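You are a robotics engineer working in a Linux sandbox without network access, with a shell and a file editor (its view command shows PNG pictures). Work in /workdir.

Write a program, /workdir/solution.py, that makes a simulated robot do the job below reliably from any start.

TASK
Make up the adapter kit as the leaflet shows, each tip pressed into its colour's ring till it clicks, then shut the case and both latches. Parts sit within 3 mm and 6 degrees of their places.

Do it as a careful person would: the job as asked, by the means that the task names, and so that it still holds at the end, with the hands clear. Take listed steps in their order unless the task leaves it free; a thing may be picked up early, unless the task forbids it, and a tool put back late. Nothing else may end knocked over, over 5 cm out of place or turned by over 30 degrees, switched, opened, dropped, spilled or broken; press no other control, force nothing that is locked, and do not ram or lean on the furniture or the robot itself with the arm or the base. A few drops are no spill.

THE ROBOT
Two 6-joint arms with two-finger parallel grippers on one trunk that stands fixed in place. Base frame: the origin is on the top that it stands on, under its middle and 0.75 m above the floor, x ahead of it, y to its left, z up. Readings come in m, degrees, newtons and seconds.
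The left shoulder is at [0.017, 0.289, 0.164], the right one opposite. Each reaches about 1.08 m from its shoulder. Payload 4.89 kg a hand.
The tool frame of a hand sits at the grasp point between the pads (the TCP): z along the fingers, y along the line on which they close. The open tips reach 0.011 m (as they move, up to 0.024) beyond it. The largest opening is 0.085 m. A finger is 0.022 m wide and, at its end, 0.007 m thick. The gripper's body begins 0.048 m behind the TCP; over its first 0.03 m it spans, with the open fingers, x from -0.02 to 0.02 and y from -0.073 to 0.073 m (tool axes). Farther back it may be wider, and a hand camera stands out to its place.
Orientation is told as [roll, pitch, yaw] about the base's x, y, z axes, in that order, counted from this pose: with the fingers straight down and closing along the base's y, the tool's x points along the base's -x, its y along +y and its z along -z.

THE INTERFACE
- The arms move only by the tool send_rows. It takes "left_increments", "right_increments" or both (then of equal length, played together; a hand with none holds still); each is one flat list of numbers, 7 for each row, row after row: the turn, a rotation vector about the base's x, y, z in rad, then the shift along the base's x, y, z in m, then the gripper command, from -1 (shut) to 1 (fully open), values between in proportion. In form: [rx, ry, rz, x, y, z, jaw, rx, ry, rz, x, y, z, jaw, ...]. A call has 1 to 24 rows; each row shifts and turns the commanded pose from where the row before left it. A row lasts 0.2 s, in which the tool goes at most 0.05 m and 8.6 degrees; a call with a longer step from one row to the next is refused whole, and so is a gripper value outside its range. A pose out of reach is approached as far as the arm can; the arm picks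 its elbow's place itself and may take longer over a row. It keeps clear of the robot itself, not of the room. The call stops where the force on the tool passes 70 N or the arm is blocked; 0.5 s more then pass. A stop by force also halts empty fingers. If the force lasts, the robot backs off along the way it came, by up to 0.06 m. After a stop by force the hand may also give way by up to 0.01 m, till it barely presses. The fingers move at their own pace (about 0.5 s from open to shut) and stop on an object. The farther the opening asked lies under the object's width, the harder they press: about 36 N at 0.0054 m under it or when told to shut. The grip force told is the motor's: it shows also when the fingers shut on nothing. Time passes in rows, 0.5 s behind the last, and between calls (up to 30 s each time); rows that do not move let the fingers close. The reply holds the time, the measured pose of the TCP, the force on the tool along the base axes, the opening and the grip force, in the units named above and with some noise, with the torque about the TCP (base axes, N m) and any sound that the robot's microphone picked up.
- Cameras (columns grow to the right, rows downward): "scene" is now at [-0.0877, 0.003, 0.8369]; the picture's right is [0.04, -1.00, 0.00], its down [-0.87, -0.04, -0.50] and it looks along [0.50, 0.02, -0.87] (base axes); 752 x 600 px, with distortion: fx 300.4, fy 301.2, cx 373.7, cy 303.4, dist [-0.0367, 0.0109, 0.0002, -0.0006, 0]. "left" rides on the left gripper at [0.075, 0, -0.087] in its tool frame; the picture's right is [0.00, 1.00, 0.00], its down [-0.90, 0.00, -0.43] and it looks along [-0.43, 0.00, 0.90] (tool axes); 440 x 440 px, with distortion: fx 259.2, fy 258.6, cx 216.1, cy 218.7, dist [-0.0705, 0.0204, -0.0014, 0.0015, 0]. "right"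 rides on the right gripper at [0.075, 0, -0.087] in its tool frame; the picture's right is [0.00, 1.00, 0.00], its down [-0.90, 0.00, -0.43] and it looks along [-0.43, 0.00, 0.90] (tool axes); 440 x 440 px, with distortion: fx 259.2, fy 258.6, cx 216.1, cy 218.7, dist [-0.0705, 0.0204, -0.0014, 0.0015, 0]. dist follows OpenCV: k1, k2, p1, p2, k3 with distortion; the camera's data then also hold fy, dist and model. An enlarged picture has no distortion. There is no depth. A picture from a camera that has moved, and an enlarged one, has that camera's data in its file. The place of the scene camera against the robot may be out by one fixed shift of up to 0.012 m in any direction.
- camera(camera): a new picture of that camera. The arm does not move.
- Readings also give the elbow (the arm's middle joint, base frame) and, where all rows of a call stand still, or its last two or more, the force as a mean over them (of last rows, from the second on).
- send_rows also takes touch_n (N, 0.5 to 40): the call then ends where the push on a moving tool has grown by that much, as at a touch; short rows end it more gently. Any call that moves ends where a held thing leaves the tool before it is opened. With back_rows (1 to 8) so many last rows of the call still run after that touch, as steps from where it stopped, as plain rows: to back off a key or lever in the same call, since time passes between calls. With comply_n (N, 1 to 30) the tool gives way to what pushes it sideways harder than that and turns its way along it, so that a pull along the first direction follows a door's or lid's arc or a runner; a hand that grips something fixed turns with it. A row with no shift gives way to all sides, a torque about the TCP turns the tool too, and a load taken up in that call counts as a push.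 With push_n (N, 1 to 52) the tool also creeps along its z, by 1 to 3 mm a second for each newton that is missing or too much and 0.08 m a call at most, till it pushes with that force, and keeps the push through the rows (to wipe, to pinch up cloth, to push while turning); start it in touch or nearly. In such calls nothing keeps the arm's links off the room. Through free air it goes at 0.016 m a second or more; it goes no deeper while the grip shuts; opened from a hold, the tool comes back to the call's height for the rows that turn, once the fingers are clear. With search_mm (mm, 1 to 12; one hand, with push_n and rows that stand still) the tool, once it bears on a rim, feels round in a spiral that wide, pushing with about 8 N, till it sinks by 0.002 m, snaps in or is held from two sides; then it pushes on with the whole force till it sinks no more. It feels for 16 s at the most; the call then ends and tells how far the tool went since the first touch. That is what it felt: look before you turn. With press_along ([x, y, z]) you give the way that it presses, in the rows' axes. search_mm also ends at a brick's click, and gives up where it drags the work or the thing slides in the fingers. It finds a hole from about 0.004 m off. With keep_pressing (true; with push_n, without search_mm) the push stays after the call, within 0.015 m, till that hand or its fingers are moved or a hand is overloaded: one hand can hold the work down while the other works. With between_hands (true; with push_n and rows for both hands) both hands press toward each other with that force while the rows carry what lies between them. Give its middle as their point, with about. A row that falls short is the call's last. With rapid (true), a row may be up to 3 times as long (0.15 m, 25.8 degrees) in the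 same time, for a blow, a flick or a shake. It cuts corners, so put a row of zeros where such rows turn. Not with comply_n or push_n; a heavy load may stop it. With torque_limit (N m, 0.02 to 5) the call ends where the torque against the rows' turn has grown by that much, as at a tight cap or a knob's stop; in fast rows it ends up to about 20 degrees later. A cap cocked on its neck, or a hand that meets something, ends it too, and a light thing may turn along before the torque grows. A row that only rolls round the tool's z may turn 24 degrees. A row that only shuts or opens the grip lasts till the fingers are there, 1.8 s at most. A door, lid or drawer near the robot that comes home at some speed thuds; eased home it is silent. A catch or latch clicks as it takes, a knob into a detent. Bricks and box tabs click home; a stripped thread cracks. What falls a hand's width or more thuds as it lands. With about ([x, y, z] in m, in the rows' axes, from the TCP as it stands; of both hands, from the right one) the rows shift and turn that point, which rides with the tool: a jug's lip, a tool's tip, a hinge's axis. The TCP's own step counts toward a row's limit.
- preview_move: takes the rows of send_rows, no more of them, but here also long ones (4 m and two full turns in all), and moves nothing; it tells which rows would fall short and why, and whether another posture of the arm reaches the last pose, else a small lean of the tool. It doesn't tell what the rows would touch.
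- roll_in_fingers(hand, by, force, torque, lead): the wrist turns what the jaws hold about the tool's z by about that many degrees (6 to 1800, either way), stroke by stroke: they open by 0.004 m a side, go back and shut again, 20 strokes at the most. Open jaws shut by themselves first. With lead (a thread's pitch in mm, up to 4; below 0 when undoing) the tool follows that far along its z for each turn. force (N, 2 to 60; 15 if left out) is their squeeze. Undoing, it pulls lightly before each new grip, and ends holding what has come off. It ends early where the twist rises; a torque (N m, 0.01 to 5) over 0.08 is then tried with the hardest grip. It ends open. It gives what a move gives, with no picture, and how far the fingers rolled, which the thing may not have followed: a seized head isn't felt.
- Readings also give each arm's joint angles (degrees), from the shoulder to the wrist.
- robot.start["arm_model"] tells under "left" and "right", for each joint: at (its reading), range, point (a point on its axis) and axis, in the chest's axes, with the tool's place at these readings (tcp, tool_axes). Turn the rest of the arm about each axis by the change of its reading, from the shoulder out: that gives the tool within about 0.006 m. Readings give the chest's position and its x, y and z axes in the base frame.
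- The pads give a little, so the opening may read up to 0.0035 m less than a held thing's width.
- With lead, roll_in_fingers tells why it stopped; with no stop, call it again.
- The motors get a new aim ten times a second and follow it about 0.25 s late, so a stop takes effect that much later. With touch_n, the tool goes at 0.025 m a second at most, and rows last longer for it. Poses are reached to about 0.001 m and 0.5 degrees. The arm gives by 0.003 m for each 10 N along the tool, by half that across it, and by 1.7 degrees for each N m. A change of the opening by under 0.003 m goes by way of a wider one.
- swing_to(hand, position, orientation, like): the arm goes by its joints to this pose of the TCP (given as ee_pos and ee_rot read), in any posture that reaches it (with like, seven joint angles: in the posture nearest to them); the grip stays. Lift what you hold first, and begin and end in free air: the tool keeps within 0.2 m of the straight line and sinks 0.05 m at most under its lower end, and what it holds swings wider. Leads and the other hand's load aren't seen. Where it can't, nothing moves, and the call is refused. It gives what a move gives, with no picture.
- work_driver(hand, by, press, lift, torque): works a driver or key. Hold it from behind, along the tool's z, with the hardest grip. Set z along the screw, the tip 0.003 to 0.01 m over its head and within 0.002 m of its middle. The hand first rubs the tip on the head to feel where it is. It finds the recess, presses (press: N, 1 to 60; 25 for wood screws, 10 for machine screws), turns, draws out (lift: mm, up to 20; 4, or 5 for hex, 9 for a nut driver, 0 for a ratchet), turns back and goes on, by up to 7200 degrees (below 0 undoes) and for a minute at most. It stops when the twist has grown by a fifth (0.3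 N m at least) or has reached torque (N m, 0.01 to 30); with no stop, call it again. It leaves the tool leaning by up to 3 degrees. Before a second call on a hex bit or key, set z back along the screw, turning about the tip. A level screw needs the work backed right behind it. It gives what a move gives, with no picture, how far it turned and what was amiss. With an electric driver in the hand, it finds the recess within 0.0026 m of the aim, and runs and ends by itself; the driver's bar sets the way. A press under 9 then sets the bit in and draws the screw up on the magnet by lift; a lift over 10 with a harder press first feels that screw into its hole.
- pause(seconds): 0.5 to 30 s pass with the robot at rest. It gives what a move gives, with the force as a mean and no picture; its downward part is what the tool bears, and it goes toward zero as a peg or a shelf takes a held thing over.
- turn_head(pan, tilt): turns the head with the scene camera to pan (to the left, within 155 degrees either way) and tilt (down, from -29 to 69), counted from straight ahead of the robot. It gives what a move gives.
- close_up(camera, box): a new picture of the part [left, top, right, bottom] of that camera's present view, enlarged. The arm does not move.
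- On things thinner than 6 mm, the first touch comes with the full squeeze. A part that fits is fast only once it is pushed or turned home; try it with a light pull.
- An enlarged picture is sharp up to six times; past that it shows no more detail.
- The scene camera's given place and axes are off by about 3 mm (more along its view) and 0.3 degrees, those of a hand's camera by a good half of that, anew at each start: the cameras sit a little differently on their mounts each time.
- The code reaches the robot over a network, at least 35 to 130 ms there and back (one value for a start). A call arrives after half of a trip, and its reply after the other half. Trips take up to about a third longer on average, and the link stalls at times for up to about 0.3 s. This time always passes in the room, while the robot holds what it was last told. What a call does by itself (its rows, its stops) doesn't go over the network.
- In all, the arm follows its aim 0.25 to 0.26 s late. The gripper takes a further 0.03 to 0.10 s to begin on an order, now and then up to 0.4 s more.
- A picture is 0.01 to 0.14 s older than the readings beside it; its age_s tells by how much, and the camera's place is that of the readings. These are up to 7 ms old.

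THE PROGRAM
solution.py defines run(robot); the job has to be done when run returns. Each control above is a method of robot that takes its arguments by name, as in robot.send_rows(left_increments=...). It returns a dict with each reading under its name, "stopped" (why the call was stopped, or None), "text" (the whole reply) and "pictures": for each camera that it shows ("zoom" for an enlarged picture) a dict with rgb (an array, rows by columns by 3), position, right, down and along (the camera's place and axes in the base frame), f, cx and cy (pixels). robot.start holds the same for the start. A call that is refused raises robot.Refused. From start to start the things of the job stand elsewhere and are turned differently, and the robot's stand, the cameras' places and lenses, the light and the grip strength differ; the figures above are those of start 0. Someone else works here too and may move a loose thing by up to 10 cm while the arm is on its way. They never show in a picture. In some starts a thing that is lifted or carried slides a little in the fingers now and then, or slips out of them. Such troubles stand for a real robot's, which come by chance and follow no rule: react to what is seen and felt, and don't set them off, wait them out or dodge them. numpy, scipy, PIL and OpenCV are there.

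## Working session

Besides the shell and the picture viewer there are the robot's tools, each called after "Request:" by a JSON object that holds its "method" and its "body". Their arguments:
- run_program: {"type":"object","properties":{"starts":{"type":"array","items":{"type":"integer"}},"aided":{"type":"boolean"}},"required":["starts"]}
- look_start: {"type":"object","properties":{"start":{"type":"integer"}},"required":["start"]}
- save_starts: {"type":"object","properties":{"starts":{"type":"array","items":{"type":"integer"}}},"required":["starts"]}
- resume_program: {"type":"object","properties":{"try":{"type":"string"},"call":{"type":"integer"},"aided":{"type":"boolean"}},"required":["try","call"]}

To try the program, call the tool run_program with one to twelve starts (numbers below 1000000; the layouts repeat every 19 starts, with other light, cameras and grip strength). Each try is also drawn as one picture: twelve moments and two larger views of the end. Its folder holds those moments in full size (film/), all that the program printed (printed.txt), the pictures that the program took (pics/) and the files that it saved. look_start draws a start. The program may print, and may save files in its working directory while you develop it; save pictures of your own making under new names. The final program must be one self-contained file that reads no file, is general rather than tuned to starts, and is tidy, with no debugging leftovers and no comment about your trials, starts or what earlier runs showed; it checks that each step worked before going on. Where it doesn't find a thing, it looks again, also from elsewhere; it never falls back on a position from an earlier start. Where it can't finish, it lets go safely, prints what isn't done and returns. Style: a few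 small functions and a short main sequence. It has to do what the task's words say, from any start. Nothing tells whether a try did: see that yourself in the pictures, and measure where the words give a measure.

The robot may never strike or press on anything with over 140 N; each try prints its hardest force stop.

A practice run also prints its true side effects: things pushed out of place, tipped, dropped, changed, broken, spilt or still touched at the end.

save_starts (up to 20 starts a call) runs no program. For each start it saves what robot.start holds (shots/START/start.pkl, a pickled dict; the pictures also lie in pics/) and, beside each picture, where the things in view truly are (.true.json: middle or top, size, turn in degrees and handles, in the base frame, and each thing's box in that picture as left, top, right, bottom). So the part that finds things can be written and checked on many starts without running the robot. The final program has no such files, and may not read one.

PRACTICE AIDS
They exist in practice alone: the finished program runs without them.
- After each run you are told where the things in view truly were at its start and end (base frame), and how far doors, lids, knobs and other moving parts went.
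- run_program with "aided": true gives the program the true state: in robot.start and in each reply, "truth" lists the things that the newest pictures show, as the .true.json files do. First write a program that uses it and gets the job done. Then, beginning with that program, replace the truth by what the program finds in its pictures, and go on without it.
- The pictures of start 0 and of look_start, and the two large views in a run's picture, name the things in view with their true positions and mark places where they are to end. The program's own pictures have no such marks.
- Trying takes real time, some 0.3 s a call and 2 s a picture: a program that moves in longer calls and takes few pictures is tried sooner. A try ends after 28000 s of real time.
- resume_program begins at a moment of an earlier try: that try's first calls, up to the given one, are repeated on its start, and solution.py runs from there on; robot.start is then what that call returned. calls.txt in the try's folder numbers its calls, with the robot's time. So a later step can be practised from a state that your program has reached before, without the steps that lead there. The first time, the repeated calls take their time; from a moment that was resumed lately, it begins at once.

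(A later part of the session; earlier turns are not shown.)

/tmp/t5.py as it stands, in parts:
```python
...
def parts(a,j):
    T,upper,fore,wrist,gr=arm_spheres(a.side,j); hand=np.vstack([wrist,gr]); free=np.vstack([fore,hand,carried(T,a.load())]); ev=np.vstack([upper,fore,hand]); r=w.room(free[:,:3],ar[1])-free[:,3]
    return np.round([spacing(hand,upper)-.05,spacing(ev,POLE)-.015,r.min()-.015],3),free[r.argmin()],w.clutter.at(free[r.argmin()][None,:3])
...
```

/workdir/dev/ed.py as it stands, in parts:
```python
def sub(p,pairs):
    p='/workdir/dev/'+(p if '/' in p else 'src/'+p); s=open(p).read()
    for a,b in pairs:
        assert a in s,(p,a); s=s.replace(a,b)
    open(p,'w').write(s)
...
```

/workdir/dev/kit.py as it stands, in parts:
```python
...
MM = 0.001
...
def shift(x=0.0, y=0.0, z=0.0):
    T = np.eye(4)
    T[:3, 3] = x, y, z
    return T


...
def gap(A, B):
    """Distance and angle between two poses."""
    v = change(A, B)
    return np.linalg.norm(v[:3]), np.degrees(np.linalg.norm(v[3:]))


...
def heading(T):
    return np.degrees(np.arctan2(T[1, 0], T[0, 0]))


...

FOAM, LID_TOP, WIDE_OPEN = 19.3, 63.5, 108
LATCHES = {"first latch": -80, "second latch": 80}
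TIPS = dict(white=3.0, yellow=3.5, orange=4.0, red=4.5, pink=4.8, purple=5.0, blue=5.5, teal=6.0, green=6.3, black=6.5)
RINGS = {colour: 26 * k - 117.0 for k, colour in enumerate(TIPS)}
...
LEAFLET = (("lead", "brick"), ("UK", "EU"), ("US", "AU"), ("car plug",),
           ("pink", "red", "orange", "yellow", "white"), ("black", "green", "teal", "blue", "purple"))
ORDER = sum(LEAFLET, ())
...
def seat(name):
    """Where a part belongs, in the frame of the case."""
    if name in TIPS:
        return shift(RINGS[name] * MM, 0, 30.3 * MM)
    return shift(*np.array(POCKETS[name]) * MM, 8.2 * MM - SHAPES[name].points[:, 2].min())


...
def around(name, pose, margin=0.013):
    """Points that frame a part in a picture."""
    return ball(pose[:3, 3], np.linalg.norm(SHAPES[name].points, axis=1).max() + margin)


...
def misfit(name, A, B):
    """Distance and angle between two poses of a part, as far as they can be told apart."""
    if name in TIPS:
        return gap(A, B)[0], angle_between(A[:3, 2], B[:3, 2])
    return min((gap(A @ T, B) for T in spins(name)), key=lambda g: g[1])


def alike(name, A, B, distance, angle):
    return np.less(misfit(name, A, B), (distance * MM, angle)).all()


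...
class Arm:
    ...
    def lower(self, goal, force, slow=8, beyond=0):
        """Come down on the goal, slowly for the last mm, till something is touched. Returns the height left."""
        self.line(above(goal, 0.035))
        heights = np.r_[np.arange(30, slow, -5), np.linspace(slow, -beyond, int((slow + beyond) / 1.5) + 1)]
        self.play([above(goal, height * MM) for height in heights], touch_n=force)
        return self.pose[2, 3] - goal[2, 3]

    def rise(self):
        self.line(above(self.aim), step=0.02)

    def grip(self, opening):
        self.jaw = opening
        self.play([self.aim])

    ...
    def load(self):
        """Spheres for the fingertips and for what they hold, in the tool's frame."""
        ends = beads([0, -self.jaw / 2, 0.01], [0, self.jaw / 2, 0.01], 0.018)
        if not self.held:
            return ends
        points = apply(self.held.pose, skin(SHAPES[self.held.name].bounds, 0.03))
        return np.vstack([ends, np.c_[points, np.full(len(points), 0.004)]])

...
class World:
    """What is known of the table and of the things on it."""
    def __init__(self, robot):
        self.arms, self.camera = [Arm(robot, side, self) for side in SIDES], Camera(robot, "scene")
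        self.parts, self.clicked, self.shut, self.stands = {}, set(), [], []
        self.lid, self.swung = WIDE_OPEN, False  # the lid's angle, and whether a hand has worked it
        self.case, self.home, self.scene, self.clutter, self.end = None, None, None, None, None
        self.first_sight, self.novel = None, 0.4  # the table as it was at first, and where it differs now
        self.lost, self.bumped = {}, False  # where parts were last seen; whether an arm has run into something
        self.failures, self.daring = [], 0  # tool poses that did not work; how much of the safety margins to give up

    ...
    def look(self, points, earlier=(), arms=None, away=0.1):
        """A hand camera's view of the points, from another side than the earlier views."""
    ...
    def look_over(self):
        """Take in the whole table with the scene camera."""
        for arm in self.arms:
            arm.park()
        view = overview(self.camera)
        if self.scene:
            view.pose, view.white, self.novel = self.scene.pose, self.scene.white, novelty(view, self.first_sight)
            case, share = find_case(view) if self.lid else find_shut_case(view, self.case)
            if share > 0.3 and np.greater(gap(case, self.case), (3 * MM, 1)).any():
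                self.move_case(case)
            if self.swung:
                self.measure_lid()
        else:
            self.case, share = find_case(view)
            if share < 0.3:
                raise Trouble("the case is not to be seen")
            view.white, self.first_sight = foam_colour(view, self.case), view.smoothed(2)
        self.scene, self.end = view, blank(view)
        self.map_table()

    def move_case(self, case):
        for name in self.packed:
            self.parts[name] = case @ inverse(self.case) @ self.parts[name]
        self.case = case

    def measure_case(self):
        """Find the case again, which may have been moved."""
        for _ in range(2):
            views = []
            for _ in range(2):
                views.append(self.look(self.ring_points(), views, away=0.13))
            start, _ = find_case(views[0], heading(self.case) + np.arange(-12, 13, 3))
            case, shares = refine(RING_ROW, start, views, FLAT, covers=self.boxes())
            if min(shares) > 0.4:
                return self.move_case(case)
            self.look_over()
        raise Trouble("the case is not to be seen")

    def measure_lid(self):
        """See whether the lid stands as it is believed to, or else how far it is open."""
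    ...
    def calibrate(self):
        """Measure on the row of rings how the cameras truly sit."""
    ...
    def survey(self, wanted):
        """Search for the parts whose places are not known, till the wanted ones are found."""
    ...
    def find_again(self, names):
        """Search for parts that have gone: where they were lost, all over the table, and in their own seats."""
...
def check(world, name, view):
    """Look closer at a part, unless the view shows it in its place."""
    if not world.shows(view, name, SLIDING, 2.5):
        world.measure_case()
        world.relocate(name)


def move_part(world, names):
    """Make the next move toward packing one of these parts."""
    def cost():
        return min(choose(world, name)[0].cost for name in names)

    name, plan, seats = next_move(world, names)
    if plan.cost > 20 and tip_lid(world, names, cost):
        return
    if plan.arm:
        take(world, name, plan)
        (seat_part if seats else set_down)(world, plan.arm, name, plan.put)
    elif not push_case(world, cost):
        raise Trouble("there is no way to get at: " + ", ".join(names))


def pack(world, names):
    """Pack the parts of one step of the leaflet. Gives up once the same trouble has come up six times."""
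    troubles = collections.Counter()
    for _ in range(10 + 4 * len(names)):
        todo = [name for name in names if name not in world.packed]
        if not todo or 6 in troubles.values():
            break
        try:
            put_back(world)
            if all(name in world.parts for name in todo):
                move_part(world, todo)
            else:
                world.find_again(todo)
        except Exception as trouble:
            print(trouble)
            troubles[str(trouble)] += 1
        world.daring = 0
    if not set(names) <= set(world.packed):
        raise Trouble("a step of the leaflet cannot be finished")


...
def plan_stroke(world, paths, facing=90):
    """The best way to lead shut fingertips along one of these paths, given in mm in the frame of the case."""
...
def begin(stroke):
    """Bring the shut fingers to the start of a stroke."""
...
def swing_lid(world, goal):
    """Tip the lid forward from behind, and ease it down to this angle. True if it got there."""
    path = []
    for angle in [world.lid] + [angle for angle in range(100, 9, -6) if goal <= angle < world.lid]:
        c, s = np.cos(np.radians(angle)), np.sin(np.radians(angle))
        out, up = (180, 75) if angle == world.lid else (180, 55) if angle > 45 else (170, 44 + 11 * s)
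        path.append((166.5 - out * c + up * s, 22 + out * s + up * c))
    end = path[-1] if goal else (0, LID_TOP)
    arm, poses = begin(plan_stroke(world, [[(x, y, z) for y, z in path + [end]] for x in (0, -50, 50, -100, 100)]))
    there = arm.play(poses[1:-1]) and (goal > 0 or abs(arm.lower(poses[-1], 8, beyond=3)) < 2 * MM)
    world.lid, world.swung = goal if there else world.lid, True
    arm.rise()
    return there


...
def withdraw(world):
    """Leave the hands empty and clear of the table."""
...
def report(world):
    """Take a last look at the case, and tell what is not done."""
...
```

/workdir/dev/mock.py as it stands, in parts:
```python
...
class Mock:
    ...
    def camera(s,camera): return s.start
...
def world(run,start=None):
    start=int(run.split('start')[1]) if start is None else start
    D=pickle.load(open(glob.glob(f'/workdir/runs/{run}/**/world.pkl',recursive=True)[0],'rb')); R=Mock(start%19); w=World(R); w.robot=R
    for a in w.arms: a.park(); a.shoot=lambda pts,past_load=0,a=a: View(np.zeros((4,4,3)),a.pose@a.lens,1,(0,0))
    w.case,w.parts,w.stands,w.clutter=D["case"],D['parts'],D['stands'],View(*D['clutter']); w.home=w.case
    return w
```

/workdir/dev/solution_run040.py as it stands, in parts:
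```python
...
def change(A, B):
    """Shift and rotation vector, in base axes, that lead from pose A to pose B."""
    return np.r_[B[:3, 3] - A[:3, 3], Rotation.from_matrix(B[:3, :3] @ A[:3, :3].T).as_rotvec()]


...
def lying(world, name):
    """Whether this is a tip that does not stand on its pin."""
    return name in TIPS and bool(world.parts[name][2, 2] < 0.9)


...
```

View /workdir/out/o.png

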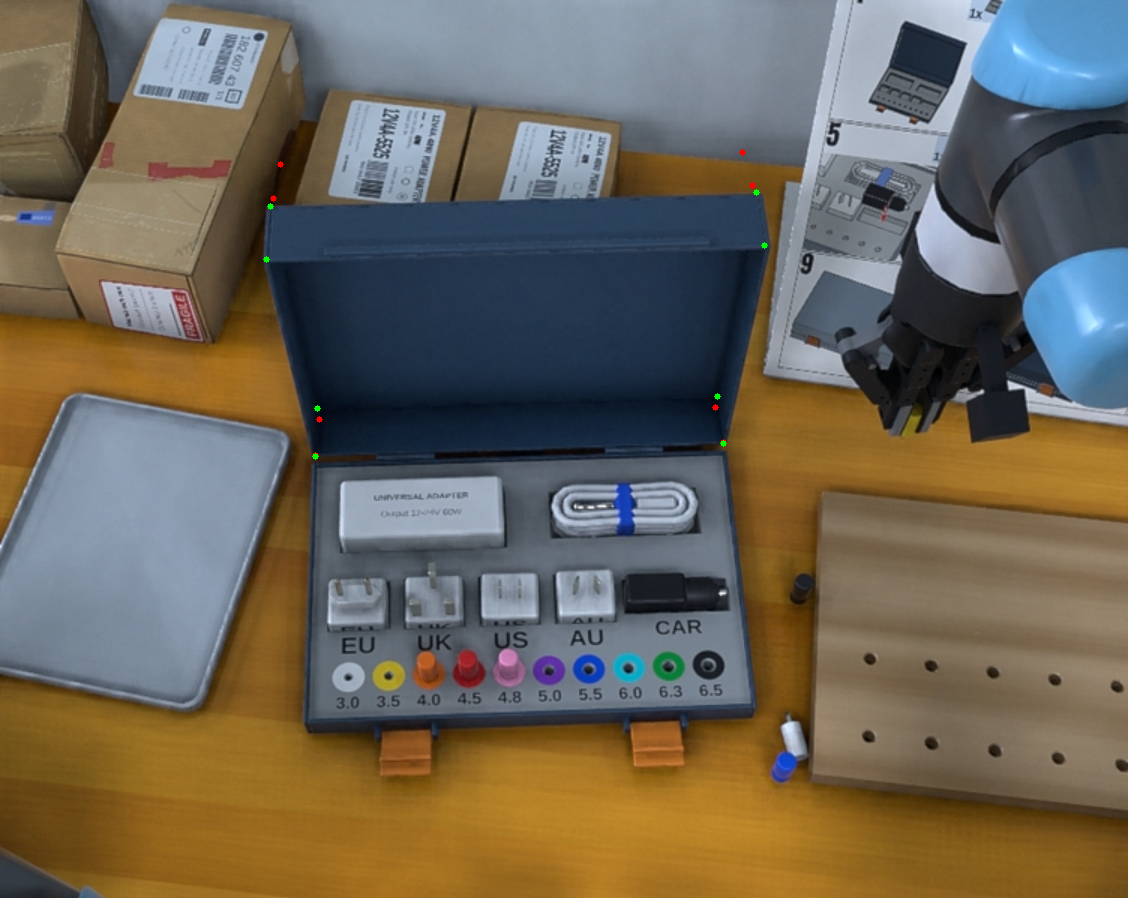

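```bash
cd /workdir/dev; export OMP_NUM_THREADS=1; cat ed.py; python3 - <<'E'
from ed import *
sub('src/50_world.py',[
("""        self.lid, self.swung = WIDE_OPEN, False  # the lid's angle, and whether a hand has worked it
""","""        self.lid, self.disturbed = WIDE_OPEN, False  # the lid's angle, and whether anything may have changed it
"""),
("""            if share > 0.3 and np.greater(gap(case, self.case), (3 * MM, 1)).any():
                self.move_case(case)
            if self.swung:
                self.measure_lid()
""","""            if share > 0.3 and self.has_moved(case):
                self.move_case(case)
            if self.disturbed:
                self.measure_lid()
"""),
("""    def move_case(self, case):
""","""    def has_moved(self, case):
        \"\"\"Whether the case, seen at this pose, has moved; that may have jolted its lid too.\"\"\"
        moved = np.greater(gap(case, self.case), (3 * MM, 1)).any()
        self.disturbed |= moved
        return moved

    def move_case(self, case):
"""),
("""            if min(shares) > 0.4:
                return self.move_case(case)
            self.look_over()
""","""            if min(shares) > 0.4:
                moved = self.has_moved(case)
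                self.move_case(case)
                return self.look_over() if moved else None
            self.look_over()
"""),
])
sub('src/70_steps.py',[
("world.lid, world.swung = goal","world.lid, world.disturbed = goal"),
("""def move_part(world, names):
""","""def press_home(world, name):
    \"\"\"If this is a tip that has fallen into its own ring, press it in with the fingertips. True if it went home.\"\"\"
    if name not in TIPS or not alike(name, world.parts[name], world.case @ seat(name), 8, 10):
        return False
    arm, poses = begin(plan_stroke(world, [[(RINGS[name], 0, TIP_TOP + height) for height in (20, 0)]]))
    arm.heard = ""
    home = abs(arm.lower(poses[1], 10, slow=12, beyond=3)) < 1.5 * MM or "snap" in arm.heard
    arm.rise()
    if home:
        world.parts[name] = world.case @ seat(name)
        world.clicked.add(name)
        check(world, name, world.look(around(name, world.parts[name])))
    return home


def move_part(world, names):
"""),
("""            if all(name in world.parts for name in todo):
                move_part(world, todo)
            else:
                world.find_again(todo)
""","""            if any(name not in world.parts for name in todo):
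                world.find_again(todo)
            elif not any(press_home(world, name) for name in todo):
                move_part(world, todo)
"""),
])
sub('src/20_kit.py',[("FOAM, LID_TOP, WIDE_OPEN = 19.3, 63.5, 108","FOAM, TIP_TOP, LID_TOP, WIDE_OPEN = 19.3, 41.8, 63.5, 108")])
E
grep -n swung src/* tails/* *.py | grep -v '^kit.py\|solution_run' ; ls tails; cat build.sh; cat evalflow.py | head -80; ls off ../runs/off 2>/dev/null
```

```text
def sub(p,pairs):
    p='/workdir/dev/'+(p if '/' in p else 'src/'+p); s=open(p).read()
    for a,b in pairs:
        assert a in s,(p,a); s=s.replace(a,b)
    open(p,'w').write(s)
def between(p,a,b,new):
    p='/workdir/dev/'+(p if '/' in p else 'src/'+p); s=open(p).read(); i=s.index(a); j=s.index(b,i+1) if b else len(s)
    open(p,'w').write(s[:i]+new+s[j:])
calm.py
collect.py
dbg.py
drop.py
extra.py
full.py
probe.py
selfcol.py
selfcol2.py
survey.py
t.py
touch.py
#!/bin/bash
cd /workdir; cat dev/src/*.py > dev/kit.py; cp dev/kit.py solution.py
for t in "$@"; do cat dev/tails/$t.py >> solution.py; done
python3 -m py_compile solution.py
"offline run of the whole sequence with perfect sight"
import sys,time,traceback
from mock import *
from multiprocessing import Pool
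cv2.setNumThreads(1)
def one(s):
    w=world(f'off/{s}',s); R=w.robot; out=[]; R.floor=0; calls=[0]; t0=time.process_time()
    if s==9: w.parts['green']=shift(0.395,-0.11,0.006)@turn('z',176+90)@turn('y',90)@shift(z=0.005)
    send=R.send_rows
    def sr(**k):
        r=send(**k); r['text']='heard: click snap'; calls[0]+=1
        for a in SIDES: r[a+'_opening']=max(r[a+'_opening'],R.floor)
        return r
    R.send_rows=sr
    def tk(world,name,plan):
        R.floor=plan.grip.width
        if world.daring: out.append('daring '+name)
        return TAKE(world,name,plan)
    def ins(self,name,near,wide=False):
        views=[]
        for _ in range(2): views.append(self.look(around(name,near),views))
        return Fit(1,name,near,FLAT)
    World.look_over=lambda s:out.append('look_over'); World.measure_case=lambda s:out.append('measure')
    kit.take=tk; World.shows=lambda *a:True; World.inspect=ins; kit.rate=lambda *a:1; kit.refine=lambda sh,p,*a,**k:(p,[1]); kit.print=lambda *a:out.append(' '.join(map(str,a)))
    Arm.lower=lambda self,goal,force,slow=8,beyond=0: LOWER(self,goal,force,slow,0)
    try:
        for n in ORDER:
            try: w.inspect(n,w.parts[n])
            except Trouble as e: out.append(f'inspect {n}: {e}')
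        rows0=R.rows
        for names in LEAFLET:
            try: pack(w,names)
            except Trouble as e:
                out.append('FAILED '+str([n for n in names if n not in w.packed]))
                for n in names:
                    if n not in w.packed: w.parts[n]=w.case@seat(n); w.clicked.add(n)
        R.floor=0; assert swing_lid(w,0)
        for x in (-80,80): assert shut_latch(w,x)
        for a in w.arms: a.park()
    except Exception as e: out.append(traceback.format_exc()[-600:])
    print(s,f'cpu {time.process_time()-t0:.0f}s rows {rows0}+{R.rows-rows0} calls {calls[0]}',dict(collections.Counter(out)),flush=True)
TAKE,LOWER=kit.take,Arm.lower
if __name__=='__main__': Pool(2,maxtasksperchild=1).map(one,[int(a) for a in sys.argv[1:]] or range(19),1)
../runs/off:
0
1
10
11
12
13
14
15
16
17
18
2
3
4
5
6
7
8
9
9b
AU7
blocked.pkl
brick16
car13
m
purple15
red10
t
```

```bash
cd /workdir/dev; export OMP_NUM_THREADS=1; cat > tails/ringdrop.py <<'E'


PRESS_IN, PRESS_HOME, DROPPED, MEASURE_LID = press_in, press_home, {}, World.measure_lid


def dropping(arm, name, goal):
    if name in ("pink", "red", "orange") and name not in DROPPED:
        DROPPED[name] = height = {"pink": 0.012, "red": 0.008, "orange": 0.005}[name]
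        arm.heard = ""
        arm.lower(shift(z=height) @ goal, 10, slow=5)
        arm.grip(0.02)
        print("DROP", name, arm.heard)
        arm.world.lost[name], arm.held = arm.pose, None
        return False
    return PRESS_IN(arm, name, goal)


def press_home(world, name):
    before = misfit(name, world.parts[name], world.case @ seat(name))
    done = PRESS_HOME(world, name)
    if before[0] < 0.03:
        print("PRESS_HOME", name, np.round(before, 4), done, [a.heard for a in world.arms], name in world.packed)
    return done


def measuring(self):
    MEASURE_LID(self)
    print("LID", self.lid, self.case[:2, 3].round(4), round(heading(self.case), 1))


World.measure_lid = measuring


def run(robot):
    global press_in
    natural = abs(robot.start["head pan, tilt"][0] - 7.1) + abs(robot.start["head pan, tilt"][1] - 64.5) < 0.15
    world = World(robot)
    world.look_over()
    world.calibrate()
    if natural:
        world.survey(ORDER)
        for names in LEAFLET[:5]:
            pack(world, names)
    else:
        world.measure_lid()
        world.lid = WIDE_OPEN
        world.survey(ORDER)
        press_in = dropping
        pack(world, ("pink", "red", "orange"))
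        print("PULL OUT")
        world.clicked.discard("red")
        try:
            move_part(world, ["red"])
        except Trouble as trouble:
            print(trouble)
        pack(world, ("pink", "red", "orange", "yellow"))
    withdraw(world)
    world.measure_lid()
    robot.camera(camera="scene")
    report(world)
E
./build.sh ringdrop; cat > evalpress.py <<'E'
from mock import *
for s in range(19):
    w=world(f'off/{s}',s)
    for n in ORDER: w.parts[n]=w.case@seat(n)
    print(s,[round(plan_stroke(w,[[(RINGS[n],0,TIP_TOP+h) for h in (20,0)]]).cost,1) for n in TIPS],flush=True)
E
python3 evalpress.py; python3 -c "
import pickle; d=pickle.load(open('/workdir/shots/5/start.pkl','rb')); print([k for k in d])"
```

```text
0 [np.float64(6.0), np.float64(5.3), np.float64(5.2), np.float64(5.2), np.float64(5.2), np.float64(5.2), np.float64(5.2), np.float64(5.2), np.float64(5.3), np.float64(5.3)]
1 [np.float64(6.0), np.float64(5.3), np.float64(5.2), np.float64(5.2), np.float64(5.2), np.float64(5.2), np.float64(5.2), np.float64(5.3), np.float64(5.3), np.float64(5.3)]
2 [np.float64(5.1), np.float64(5.1), np.float64(5.1), np.float64(5.1), np.float64(5.1), np.float64(5.1), np.float64(5.2), np.float64(5.2), np.float64(5.2), np.float64(5.2)]
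3 [np.float64(4.8), np.float64(4.8), np.float64(4.9), np.float64(4.8), np.float64(4.8), np.float64(4.8), np.float64(4.7), np.float64(4.8), np.float64(4.8), np.float64(4.8)]
4 [np.float64(5.1), np.float64(5.1), np.float64(5.1), np.float64(5.1), np.float64(5.1), np.float64(5.1), np.float64(5.1), np.float64(5.1), np.float64(5.1), np.float64(5.1)]
5 [np.float64(5.1), np.float64(5.1), np.float64(5.1), np.float64(5.1), np.float64(5.1), np.float64(5.1), np.float64(5.1), np.float64(5.1), np.float64(5.1), np.float64(5.1)]
6 [np.float64(5.1), np.float64(5.1), np.float64(5.1), np.float64(5.1), np.float64(5.1), np.float64(5.1), np.float64(5.1), np.float64(5.1), np.float64(5.1), np.float64(5.1)]
7 [np.float64(5.1), np.float64(5.1), np.float64(5.1), np.float64(5.1), np.float64(5.1), np.float64(5.1), np.float64(5.1), np.float64(5.1), np.float64(5.1), np.float64(5.1)]
8 [np.float64(5.1), np.float64(5.1), np.float64(5.1), np.float64(5.1), np.float64(5.1), np.float64(5.1), np.float64(5.1), np.float64(5.1), np.float64(5.1), np.float64(5.1)]
9 [np.float64(5.0), np.float64(5.1), np.float64(5.1), np.float64(5.2), np.float64(5.2), np.float64(5.3), np.float64(5.3), np.float64(5.4), np.float64(5.5), np.float64(5.6)]
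10 [np.float64(6.0), np.float64(5.3), np.float64(5.2), np.float64(5.2), np.float64(5.2), np.float64(5.2), np.float64(5.2), np.float64(5.3), np.float64(5.3), np.float64(5.3)]
11 [np.float64(5.1), np.float64(5.1), np.float64(5.1), np.float64(5.1), np.float64(5.2), np.float64(5.2), np.float64(5.2), np.float64(5.3), np.float64(5.3), np.float64(5.3)]
12 [np.float64(6.0), np.float64(5.3), np.float64(5.2), np.float64(5.2), np.float64(5.2), np.float64(5.2), np.float64(5.2), np.float64(5.3), np.float64(5.3), np.float64(5.3)]
13 [np.float64(6.2), np.float64(5.3), np.float64(5.3), np.float64(5.3), np.float64(5.3), np.float64(5.3), np.float64(5.4), np.float64(5.4), np.float64(5.4), np.float64(5.4)]
14 [np.float64(5.3), np.float64(5.2), np.float64(5.2), np.float64(5.2), np.float64(5.2), np.float64(5.2), np.float64(5.3), np.float64(5.3), np.float64(5.3), np.float64(5.3)]
15 [np.float64(5.3), np.float64(5.2), np.float64(5.2), np.float64(5.2), np.float64(5.2), np.float64(5.2), np.float64(5.3), np.float64(5.3), np.float64(5.3), np.float64(5.3)]
16 [np.float64(5.3), np.float64(5.2), np.float64(5.2), np.float64(5.2), np.float64(5.2), np.float64(5.2), np.float64(5.3), np.float64(5.3), np.float64(5.3), np.float64(5.3)]
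17 [np.float64(5.1), np.float64(5.1), np.float64(5.1), np.float64(5.1), np.float64(5.1), np.float64(5.1), np.float64(5.1), np.float64(5.1), np.float64(5.1), np.float64(5.1)]
18 [np.float64(5.2), np.float64(5.1), np.float64(5.1), np.float64(5.1), np.float64(5.1), np.float64(5.1), np.float64(5.1), np.float64(5.1), np.float64(5.1), np.float64(5.1)]
['stopped', 'text', 'time', 'left_ee_pos', 'left_ee_rot', 'left_wrist_force', 'left_torque', 'left_opening', 'left_grasp_force', 'left_joint angles', 'left_elbow', 'right_ee_pos', 'right_ee_rot', 'right_wrist_force', 'right_torque', 'right_opening', 'right_grasp_force', 'right_joint angles', 'right_elbow', 'chest position', 'chest axes', 'head pan, tilt', 'pictures', 'arm_model']
```

Request:
{"method": "run_program", "body": {"starts": [214,0,7,11], "aided": true}}

```text
start 214: the program ran to its end; ended at 668 s after 328 calls; force stops 0; side effects: none; picture: runs/045_start214/film.png
truly, at the start (base frame, m): kit case middle [0.354, 0.07, 0.011], turned -87.0 degrees; white power brick middle [0.35, 0.314, 0.019], turned 63.0 degrees; tied white lead middle [0.206, 0.434, 0.012], turned -85.0 degrees; black car plug middle [0.271, 0.347, 0.016], turned -92.0 degrees; slant pin mains head middle [0.311, -0.175, 0.035], turned -27.0 degrees; round pin mains head middle [0.197, -0.315, 0.032], turned -123.0 degrees; flat pin mains head middle [0.368, -0.338, 0.034], turned 52.0 degrees; white barrel tip middle [0.254, -0.123, 0.006], turned -73.0 degrees; yellow barrel tip middle [0.454, -0.179, 0.017], turned -166.0 degrees; orange barrel tip middle [0.215, -0.189, 0.017], turned -173.0 degrees; red barrel tip middle [0.202, -0.148, 0.017], turned -151.0 degrees; pink barrel tip middle [0.449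, -0.337, 0.017], turned -7.0 degrees; purple barrel tip middle [0.345, -0.418, 0.017], turned 28.0 degrees; blue barrel tip middle [0.225, -0.116, 0.017], turned -157.0 degrees; teal barrel tip middle [0.297, -0.412, 0.017], turned 45.0 degrees; green barrel tip middle [0.446, -0.47, 0.017], turned -42.0 degrees
truly, at the end (base frame, m): kit case middle [0.354, 0.07, 0.011], turned -87.0 degrees; white power brick middle [0.406, 0.14, 0.023], turned -87.0 degrees; tied white lead middle [0.413, 0.003, 0.02], turned 93.0 degrees; black car plug middle [0.35, -0.03, 0.02], turned -87.0 degrees; slant pin mains head middle [0.346, 0.031, 0.027], turned -87.0 degrees; round pin mains head middle [0.339, 0.181, 0.033], turned 93.0 degrees; flat pin mains head middle [0.344, 0.08, 0.026], turned 93.0 degrees; three pin mains head middle [0.342, 0.13, 0.029], turned -87.0 degrees; white barrel tip middle [0.287, 0.184, 0.026], turned 27.0 degrees; yellow barrel tip middle [0.288, 0.158, 0.026], turned -99.0 degrees; orange barrel tip middle [0.29, 0.132, 0.026], turned 79.0 degrees; red barrel tip middle [0.291, 0.106, 0.026], turned 97.0 degrees; pink barrel tip middle [0.292, 0.08, 0.026], turned 0.0 degrees; purple barrel tip middle [0.345, -0.418, 0.017], turned 28.0 degrees; blue barrel tip middle [0.282, -0.229, 0.033], turned -140.0 degrees; teal barrel tip middle [0.297, -0.412, 0.017], turned 45.0 degrees
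the car plug has moved
LID 108 [0.2925 0.0673] -87.2
Not done: black, green, teal, blue, purple, lid, first latch, second latch

start 0: the program crashed; ended at 772 s after 402 calls; force stops 0; side effects: none; picture: runs/045_start0/film.png
truly, at the start (base frame, m): kit case middle [0.31, 0.126, 0.011], turned -92.0 degrees; white power brick middle [0.346, 0.375, 0.019], turned -89.0 degrees; tied white lead middle [0.277, 0.371, 0.016], turned -92.0 degrees; slant pin mains head middle [0.161, 0.124, 0.019], turned 11.0 degrees; flat pin mains head middle [0.198, -0.065, 0.025], turned -91.0 degrees; three pin mains head middle [0.351, -0.313, 0.037], turned 65.0 degrees; white barrel tip middle [0.381, -0.402, 0.006], turned 62.0 degrees; yellow barrel tip middle [0.154, 0.025, 0.017], turned -30.0 degrees; red barrel tip middle [0.398, -0.195, 0.017], turned -25.0 degrees; pink barrel tip middle [0.158, -0.177, 0.017], turned -16.0 degrees; purple barrel tip middle [0.26, -0.2, 0.023], turned -90.0 degrees; blue barrel tip middle [0.398, -0.074, 0.017], turned -140.0 degrees; teal barrel tip middle [0.306, -0.325, 0.017], turned 171.0 degrees; green barrel tip middle [0.409, -0.333, 0.017], turned -110.0 degrees; black barrel tip middle [0.149, 0.056, 0.006], turned 99.0 degrees; kit case lid middle [0.476, 0.121, 0.109], turned to 108.0 degrees (shut 0.0, open 108.0)
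truly, at the end (base frame, m): kit case middle [0.297, 0.064, 0.022], turned -96.0 degrees; white power brick middle [0.346, 0.375, 0.019], turned -89.0 degrees; tied white lead middle [0.277, 0.371, 0.016], turned -92.0 degrees; black car plug middle [0.231, 0.48, 0.012], turned 11.0 degrees; slant pin mains head middle [0.161, 0.124, 0.019], turned 11.0 degrees; round pin mains head middle [0.177, -0.339, 0.033], turned -44.0 degrees; flat pin mains head middle [0.182, -0.062, 0.018], turned -98.0 degrees; three pin mains head middle [0.349, -0.318, 0.037], turned 64.0 degrees; white barrel tip middle [0.381, -0.402, 0.006], turned 62.0 degrees; yellow barrel tip middle [0.154, 0.025, 0.017], turned -30.0 degrees; orange barrel tip middle [0.245, 0.135, 0.043], turned -143.0 degrees; red barrel tip middle [0.302, 0.178, 0.026], turned 33.0 degrees; pink barrel tip middle [0.239, 0.083, 0.044], turned -109.0 degrees; purple barrel tip middle [0.26, -0.203, 0.023], turned -91.0 degrees; blue barrel tip middle [0.399, -0.095, 0.006], turned 171.0 degrees; teal barrel tip middle [0.306, -0.325, 0.017], turned 171.0 degrees
truly, parts that move: kit case lid turns from 0 (shut) to 108 (open) degrees: 108 at the start, 108 to 108 on the way, 108 at the end; right orange latch turns from 0 (shut) to 80 (open) degrees: 80 at the start, 80 to 80 on the way, 80 at the end; left orange latch turns from 0 (shut) to 80 (open) degrees: 80 at the start, 80 to 80 on the way, 80 at the end
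LID 108 [0.2478 0.127 ] -91.5
DROP pink 
the pink has slipped out of the fingers
PRESS_HOME pink [0.0105 0.    ] False ['', ''] False
the pink has slipped out of the fingers
PRESS_HOME pink [2.55e-02 9.00e+01] False ['', ''] False
the pink has slipped out of the fingers
PRESS_HOME pink [0.0105 0.    ] False ['', ''] False
DROP red 
the red has slipped out of the fingers
PRESS_HOME red [0.0106 0.    ] False ['heard: snap', ''] False
DROP orange 
the orange has slipped out of the fingers
PRESS_HOME orange [0.006  1.2587] True ['heard: snap', 'heard: snap'] True
PULL OUT
LID 108 [0.2441 0.0718] -96.1
LID 108 [0.2441 0.0718] -96.1
the case is not to be seen
LID 108 [0.2441 0.0718] -96.1
the fingers did not get hold of the red
the fingers did not get hold of the red
the fingers did not get hold of the red
the fingers did not get hold of the red
the fingers did not get hold of the red
the fingers did not get hold of the red
Traceback (most recent call last):
  File "solution.py", line 1987, in run
    pack(world, ("pink", "red", "orange", "yellow"))
    ~~~~^^^^^^^^^^^^^^^^^^^^^^^^^^^^^^^^^^^^^^^^^^^^
  File "solution.py", line 1779, in pack
    raise Trouble("a step of the leaflet cannot be finished")
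<run_path>.Trouble: a step of the leaflet cannot be finished

start 7: the program crashed; ended at 1182 s after 636 calls; force stops 0; side effects: kit tip red is still touched; picture: runs/045_start7/film.png
truly, at the start (base frame, m): kit case middle [0.355, 0.05, 0.011], turned -90.0 degrees; white power brick middle [0.383, 0.342, 0.019], turned -84.0 degrees; tied white lead middle [0.315, 0.332, 0.016], turned -87.0 degrees; black car plug middle [0.463, 0.384, 0.012], turned -93.0 degrees; slant pin mains head middle [0.471, -0.345, 0.017], turned -97.0 degrees; round pin mains head middle [0.429, -0.28, 0.041], turned 138.0 degrees; flat pin mains head middle [0.205, -0.38, 0.018], turned 49.0 degrees; three pin mains head middle [0.358, -0.313, 0.037], turned 13.0 degrees; white barrel tip middle [0.216, -0.059, 0.006], turned 96.0 degrees; yellow barrel tip middle [0.273, -0.417, 0.017], turned -9.0 degrees; orange barrel tip middle [0.424, -0.399, 0.017], turned -71.0 degrees; red barrel tip middle [0.352, -0.372, 0.017], turned 38.0 degrees; pink barrel tip middle [0.454, -0.149, 0.006], turned 88.0 degrees; purple barrel tip middle [0.392, -0.383, 0.017], turned -141.0 degrees; blue barrel tip middle [0.454, -0.197, 0.017], turned 163.0 degrees; teal barrel tip middle [0.196, -0.272, 0.006], turned 90.0 degrees
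truly, at the end (base frame, m): kit case middle [0.329, 0.016, 0.02], turned -78.0 degrees; white power brick middle [0.383, 0.342, 0.019], turned -84.0 degrees; tied white lead middle [0.315, 0.332, 0.016], turned -87.0 degrees; black car plug middle [0.463, 0.384, 0.012], turned -93.0 degrees; slant pin mains head middle [0.471, -0.345, 0.017], turned -97.0 degrees; round pin mains head middle [0.429, -0.28, 0.041], turned 138.0 degrees; flat pin mains head middle [0.205, -0.38, 0.018], turned 49.0 degrees; three pin mains head middle [0.358, -0.313, 0.037], turned 13.0 degrees; white barrel tip middle [0.216, -0.059, 0.006], turned 96.0 degrees; yellow barrel tip middle [0.273, -0.417, 0.017], turned -9.0 degrees; orange barrel tip middle [0.257, 0.068, 0.041], turned 47.0 degrees; red barrel tip middle [0.178, -0.234, 0.573], turned -80.0 degrees; pink barrel tip middle [0.268, 0.017, 0.041], turned 6.0 degrees; purple barrel tip middle [0.392, -0.383, 0.017], turned -141.0 degrees; blue barrel tip middle [0.454, -0.197, 0.017], turned 163.0 degrees; teal barrel tip middle [0.196, -0.272, 0.006], turned 90.0 degrees
LID 108 [0.2936 0.0498] -90.1
DROP pink 
the pink has slipped out of the fingers
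PRESS_HOME pink [5.3e-03 9.0e+01] False ['', ''] False
DROP red 
the red has slipped out of the fingers
PRESS_HOME red [0.0078 1.5579] True ['heard: snap', ''] True
DROP orange 
the orange has slipped out of the fingers
PRESS_HOME orange [0.0067 0.9052] True ['heard: snap', ''] True
PULL OUT
LID 102.7741174850494 [0.2785 0.0019] -78.1
LID 102.7741174850494 [0.2785 0.0019] -78.1
the case is not to be seen
the fingers did not get hold of the red
the fingers did not get hold of the red
LID 106.0397981208787 [0.2785 0.0019] -78.1
LID 106.0397981208787 [0.2785 0.0019] -78.1
the case is not to be seen
LID 106.0397981208787 [0.2785 0.0019] -78.1
LID 106.0397981208787 [0.2785 0.0019] -78.1
the case is not to be seen
LID 106.0397981208787 [0.2785 0.0019] -78.1
LID 106.0397981208787 [0.2785 0.0019] -78.1
the case is not to be seen
LID 106.0397981208787 [0.2785 0.0019] -78.1
LID 106.0397981208787 [0.2785 0.0019] -78.1
the case is not to be seen
LID 106.0397981208787 [0.2785 0.0019] -78.1
LID 106.0397981208787 [0.2785 0.0019] -78.1
the case is not to be seen
the fingers did not get hold of the red
the fingers did not get hold of the red
LID 106.0397981208787 [0.2785 0.0019] -78.1
LID 106.0397981208787 [0.2785 0.0019] -78.1
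the case is not to be seen
Traceback (most recent call last):
  File "solution.py", line 1987, in run
    pack(world, ("pink", "red", "orange", "yellow"))
    ~~~~^^^^^^^^^^^^^^^^^^^^^^^^^^^^^^^^^^^^^^^^^^^^
  File "solution.py", line 1779, in pack
    raise Trouble("a step of the leaflet cannot be finished")
<run_path>.Trouble: a step of the leaflet cannot be finished

start 11: the program crashed; ended at 799 s after 360 calls; force stops 0; side effects: none; picture: runs/045_start11/film.png
truly, at the start (base frame, m): kit case middle [0.323, 0.059, 0.011], turned -96.0 degrees; white power brick middle [0.39, 0.334, 0.019], turned -106.0 degrees; tied white lead middle [0.323, 0.35, 0.016], turned -109.0 degrees; black car plug middle [0.245, 0.333, 0.016], turned 171.0 degrees; slant pin mains head middle [0.327, -0.268, 0.035], turned -111.0 degrees; round pin mains head middle [0.416, -0.181, 0.041], turned -139.0 degrees; flat pin mains head middle [0.377, -0.331, 0.034], turned -175.0 degrees; three pin mains head middle [0.244, -0.261, 0.037], turned -142.0 degrees; white barrel tip middle [0.215, -0.211, 0.006], turned 174.0 degrees; yellow barrel tip middle [0.444, -0.389, 0.017], turned 28.0 degrees; orange barrel tip middle [0.295, -0.119, 0.017], turned 78.0 degrees; red barrel tip middle [0.26, -0.383, 0.017], turned -87.0 degrees; pink barrel tip middle [0.225, -0.122, 0.017], turned 165.0 degrees; purple barrel tip middle [0.354, -0.402, 0.017], turned -46.0 degrees; blue barrel tip middle [0.451, -0.327, 0.006], turned 73.0 degrees; green barrel tip middle [0.347, -0.11, 0.006], turned 7.0 degrees
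truly, at the end (base frame, m): kit case middle [0.295, 0.026, 0.016], turned -88.0 degrees; white power brick middle [0.39, 0.334, 0.019], turned -106.0 degrees; tied white lead middle [0.323, 0.35, 0.016], turned -109.0 degrees; black car plug middle [0.245, 0.333, 0.016], turned 171.0 degrees; slant pin mains head middle [0.327, -0.268, 0.035], turned -111.0 degrees; round pin mains head middle [0.416, -0.181, 0.041], turned -139.0 degrees; flat pin mains head middle [0.377, -0.331, 0.034], turned -175.0 degrees; three pin mains head middle [0.244, -0.261, 0.037], turned -142.0 degrees; white barrel tip middle [0.215, -0.211, 0.006], turned 174.0 degrees; yellow barrel tip middle [0.444, -0.389, 0.017], turned 28.0 degrees; orange barrel tip middle [0.231, 0.089, 0.028], turned 81.0 degrees; red barrel tip middle [0.278, 0.092, 0.017], turned -130.0 degrees; pink barrel tip middle [0.233, 0.037, 0.03], turned -97.0 degrees; blue barrel tip middle [0.451, -0.327, 0.006], turned 73.0 degrees; black barrel tip middle [0.453, -0.253, 0.017], turned -154.0 degrees; left orange latch middle [0.179, 0.102, 0.016], turned to 80.0 degrees (shut 0.0, open 80.0)
truly, parts that move: left orange latch turns from 0 (shut) to 80 (open) degrees: 80 at the start, 80 to 80 on the way, 80 at the end
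LID 108 [0.2619 0.0664] -96.5
DROP pink 
the pink has slipped out of the fingers
PRESS_HOME pink [1.53e-02 9.00e+01] False ['', ''] False
DROP red 
the red has slipped out of the fingers
PRESS_HOME red [0.0077 1.2057] True ['heard: snap', ''] True
DROP orange 
the orange has slipped out of the fingers
PRESS_HOME orange [0.0058 1.3937] True ['heard: snap', ''] True
PULL OUT
LID 99.56051206253402 [0.2357 0.0241] -87.2
LID 99.56051206253402 [0.2357 0.0241] -87.2
the case is not to be seen
the red has moved
the red has moved
the fingers did not get hold of the red
LID 99.56051206253402 [0.2357 0.0241] -87.2
the red has moved
the red has moved
the red has moved
the red has moved
Traceback (most recent call last):
  File "solution.py", line 1987, in run
    pack(world, ("pink", "red", "orange", "yellow"))
    ~~~~^^^^^^^^^^^^^^^^^^^^^^^^^^^^^^^^^^^^^^^^^^^^
  File "solution.py", line 1779, in pack
    raise Trouble("a step of the leaflet cannot be finished")
<run_path>.Trouble: a step of the leaflet cannot be finished
```

```bash
cd /workdir/dev; cp solution_run040.py ../solution.py
grep -n "def press_home" -A16 src/70_steps.py; python3 - <<'E'
import cv2,glob,numpy as np
ims=[]
for r in ('0','7','11','214'):
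    f=sorted(glob.glob(f'/workdir/runs/045_start{r}/film/*.png'))[-1]
    im=cv2.imread(f); h,w=im.shape[:2]; im=im[int(h*.22):int(h*.68),int(w*.3):int(w*.75)]
    ims.append(cv2.resize(np.clip(im*1.3,0,255).astype('uint8'),(680,560),interpolation=cv2.INTER_CUBIC))
cv2.imwrite('/workdir/out/o.png',np.vstack([np.hstack(ims[:2]),np.hstack(ims[2:])]))
E
```

```text
135:def press_home(world, name):
136-    """If this is a tip that has fallen into its own ring, press it in with the fingertips. True if it went home."""
137-    if name not in TIPS or not alike(name, world.parts[name], world.case @ seat(name), 8, 10):
138-        return False
139-    arm, poses = begin(plan_stroke(world, [[(RINGS[name], 0, TIP_TOP + height) for height in (20, 0)]]))
140-    arm.heard = ""
141-    home = abs(arm.lower(poses[1], 10, slow=12, beyond=3)) < 1.5 * MM or "snap" in arm.heard
142-    arm.rise()
143-    if home:
144-        world.parts[name] = world.case @ seat(name)
145-        world.clicked.add(name)
146-        check(world, name, world.look(around(name, world.parts[name])))
147-    return home
148-
149-
150-def move_part(world, names):
151-    """Make the next move toward packing one of these parts."""
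```

View /workdir/out/o.png

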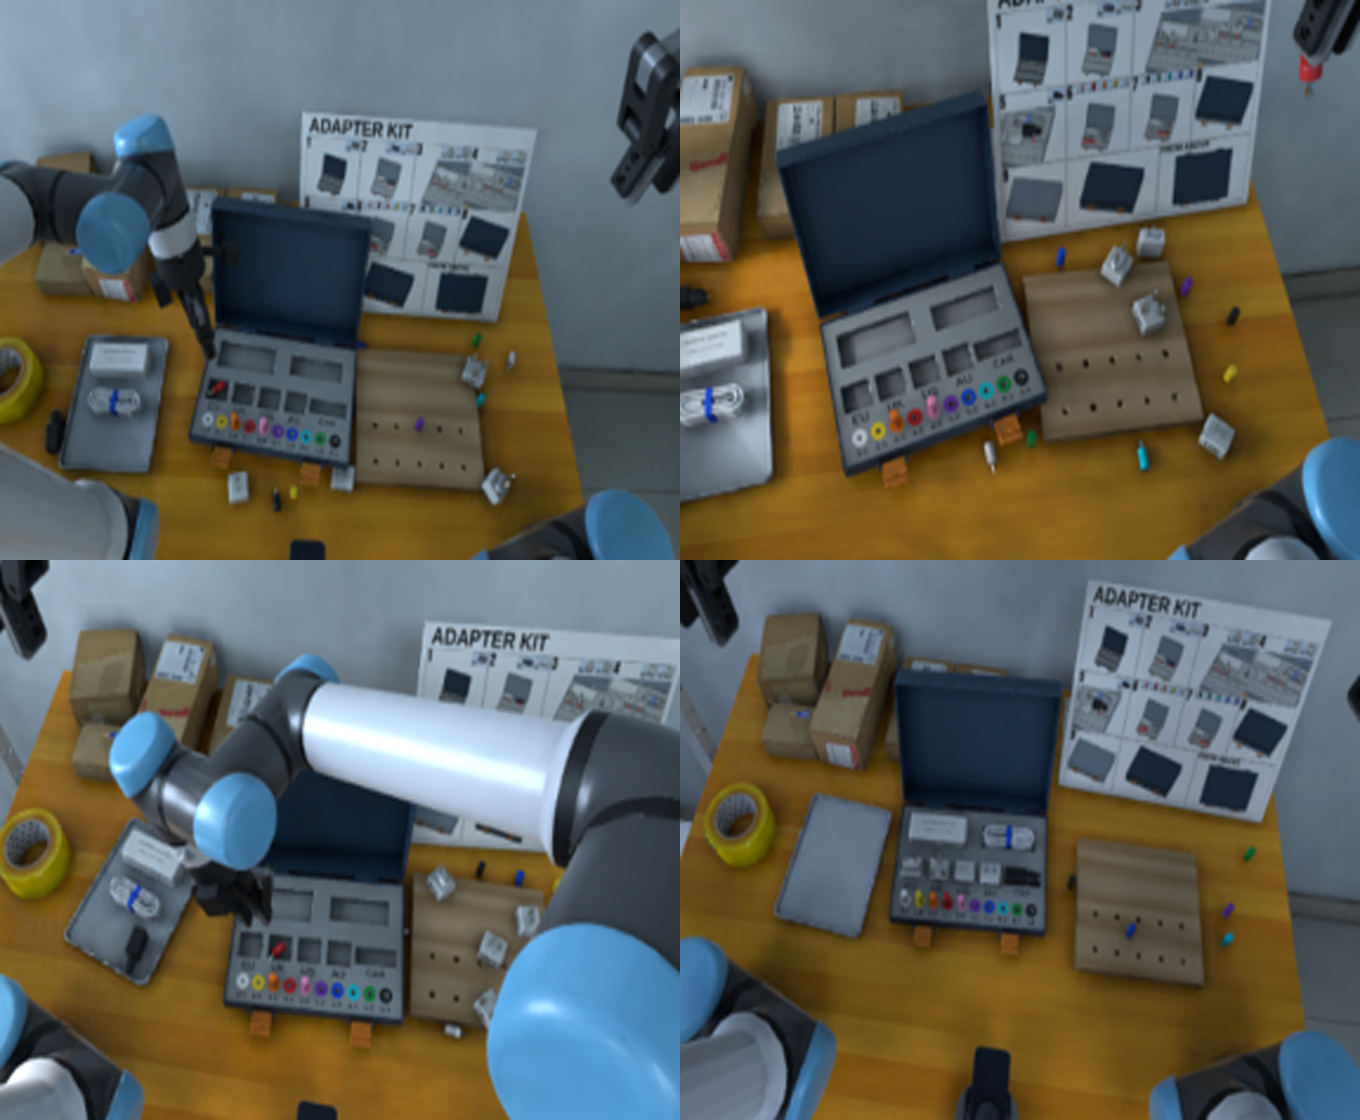

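```bash
cd /workdir/dev; export OMP_NUM_THREADS=1; python3 - <<'E'
from ed import *
sub('src/70_steps.py',[
("""    if name not in TIPS or not alike(name, world.parts[name], world.case @ seat(name), 8, 10):
        return False
""","""    aside = np.hypot(*change(world.parts[name], world.case @ seat(name))[:2])
    if name not in TIPS or lying(world, name) or aside > 2.2 * MM:
        return False
"""),
])
E
./build.sh; cat > testpress.py <<'E'
from mock import *
for s,(dx,dz) in zip((0,5,9,3),((0,0.0105),(0.001,0.004),(0.0015,0.008),(0.004,0.0105))):
    w=world(f'off/{s}',s); R=w.robot; send=R.send_rows
    def sr(**k):
        r=send(**k); r['text']='heard: snap'; return r
    R.send_rows=sr; World.shows=lambda *a:True
    w.parts['pink']=shift(dx,0,dz)@w.case@seat('pink')
    print(s,[press_home(w,n) for n in ('brick','red','pink')],w.packed)
E
python3 testpress.py; python3 evalflow.py 5 9 2>&1 | tail; diff solution_run040.py ../solution.py; awk 'length>121' ../solution.py | head; python3 -m pyflakes ../solution.py 2>&1 | head
```

```text
0 [False, False, True] ['pink']
5 [False, False, True] ['pink']
9 [False, False, True] ['pink']
3 [False, False, False] []
5 cpu 71s rows 414+1726 calls 280 {'daring lead': 1}
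9 cpu 193s rows 629+1804 calls 284 {'look_over': 2}
301c301
< FOAM, LID_TOP, WIDE_OPEN = 19.3, 63.5, 108
---
> FOAM, TIP_TOP, LID_TOP, WIDE_OPEN = 19.3, 41.8, 63.5, 108
1130c1130
<         self.lid, self.swung = WIDE_OPEN, False  # the lid's angle, and whether a hand has worked it
---
>         self.lid, self.disturbed = WIDE_OPEN, False  # the lid's angle, and whether anything may have changed it
1186c1186
<             if share > 0.3 and np.greater(gap(case, self.case), (3 * MM, 1)).any():
---
>             if share > 0.3 and self.has_moved(case):
1188c1188
<             if self.swung:
---
>             if self.disturbed:
1197a1198,1203
>     def has_moved(self, case):
>         """Whether the case, seen at this pose, has moved; that may have jolted its lid too."""
>         moved = np.greater(gap(case, self.case), (3 * MM, 1)).any()
>         self.disturbed |= moved
>         return moved
> 
1212c1218,1220
<                 return self.move_case(case)
---
>                 moved = self.has_moved(case)
>                 self.move_case(case)
>                 return self.look_over() if moved else None
1722a1731,1746
> def press_home(world, name):
>     """If this is a tip that has fallen into its own ring, press it in with the fingertips. True if it went home."""
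>     aside = np.hypot(*change(world.parts[name], world.case @ seat(name))[:2])
>     if name not in TIPS or lying(world, name) or aside > 2.2 * MM:
>         return False
>     arm, poses = begin(plan_stroke(world, [[(RINGS[name], 0, TIP_TOP + height) for height in (20, 0)]]))
>     arm.heard = ""
>     home = abs(arm.lower(poses[1], 10, slow=12, beyond=3)) < 1.5 * MM or "snap" in arm.heard
>     arm.rise()
>     if home:
>         world.parts[name] = world.case @ seat(name)
>         world.clicked.add(name)
>         check(world, name, world.look(around(name, world.parts[name])))
>     return home
> 
> 
1747,1749c1771
<             if all(name in world.parts for name in todo):
<                 move_part(world, todo)
<             else:
---
>             if any(name not in world.parts for name in todo):
1750a1773,1774
>             elif not any(press_home(world, name) for name in todo):
>                 move_part(world, todo)
1827c1851
<     world.lid, world.swung = goal if there else world.lid, True
---
>     world.lid, world.disturbed = goal if there else world.lid, True
python3.13: No module named pyflakes
```

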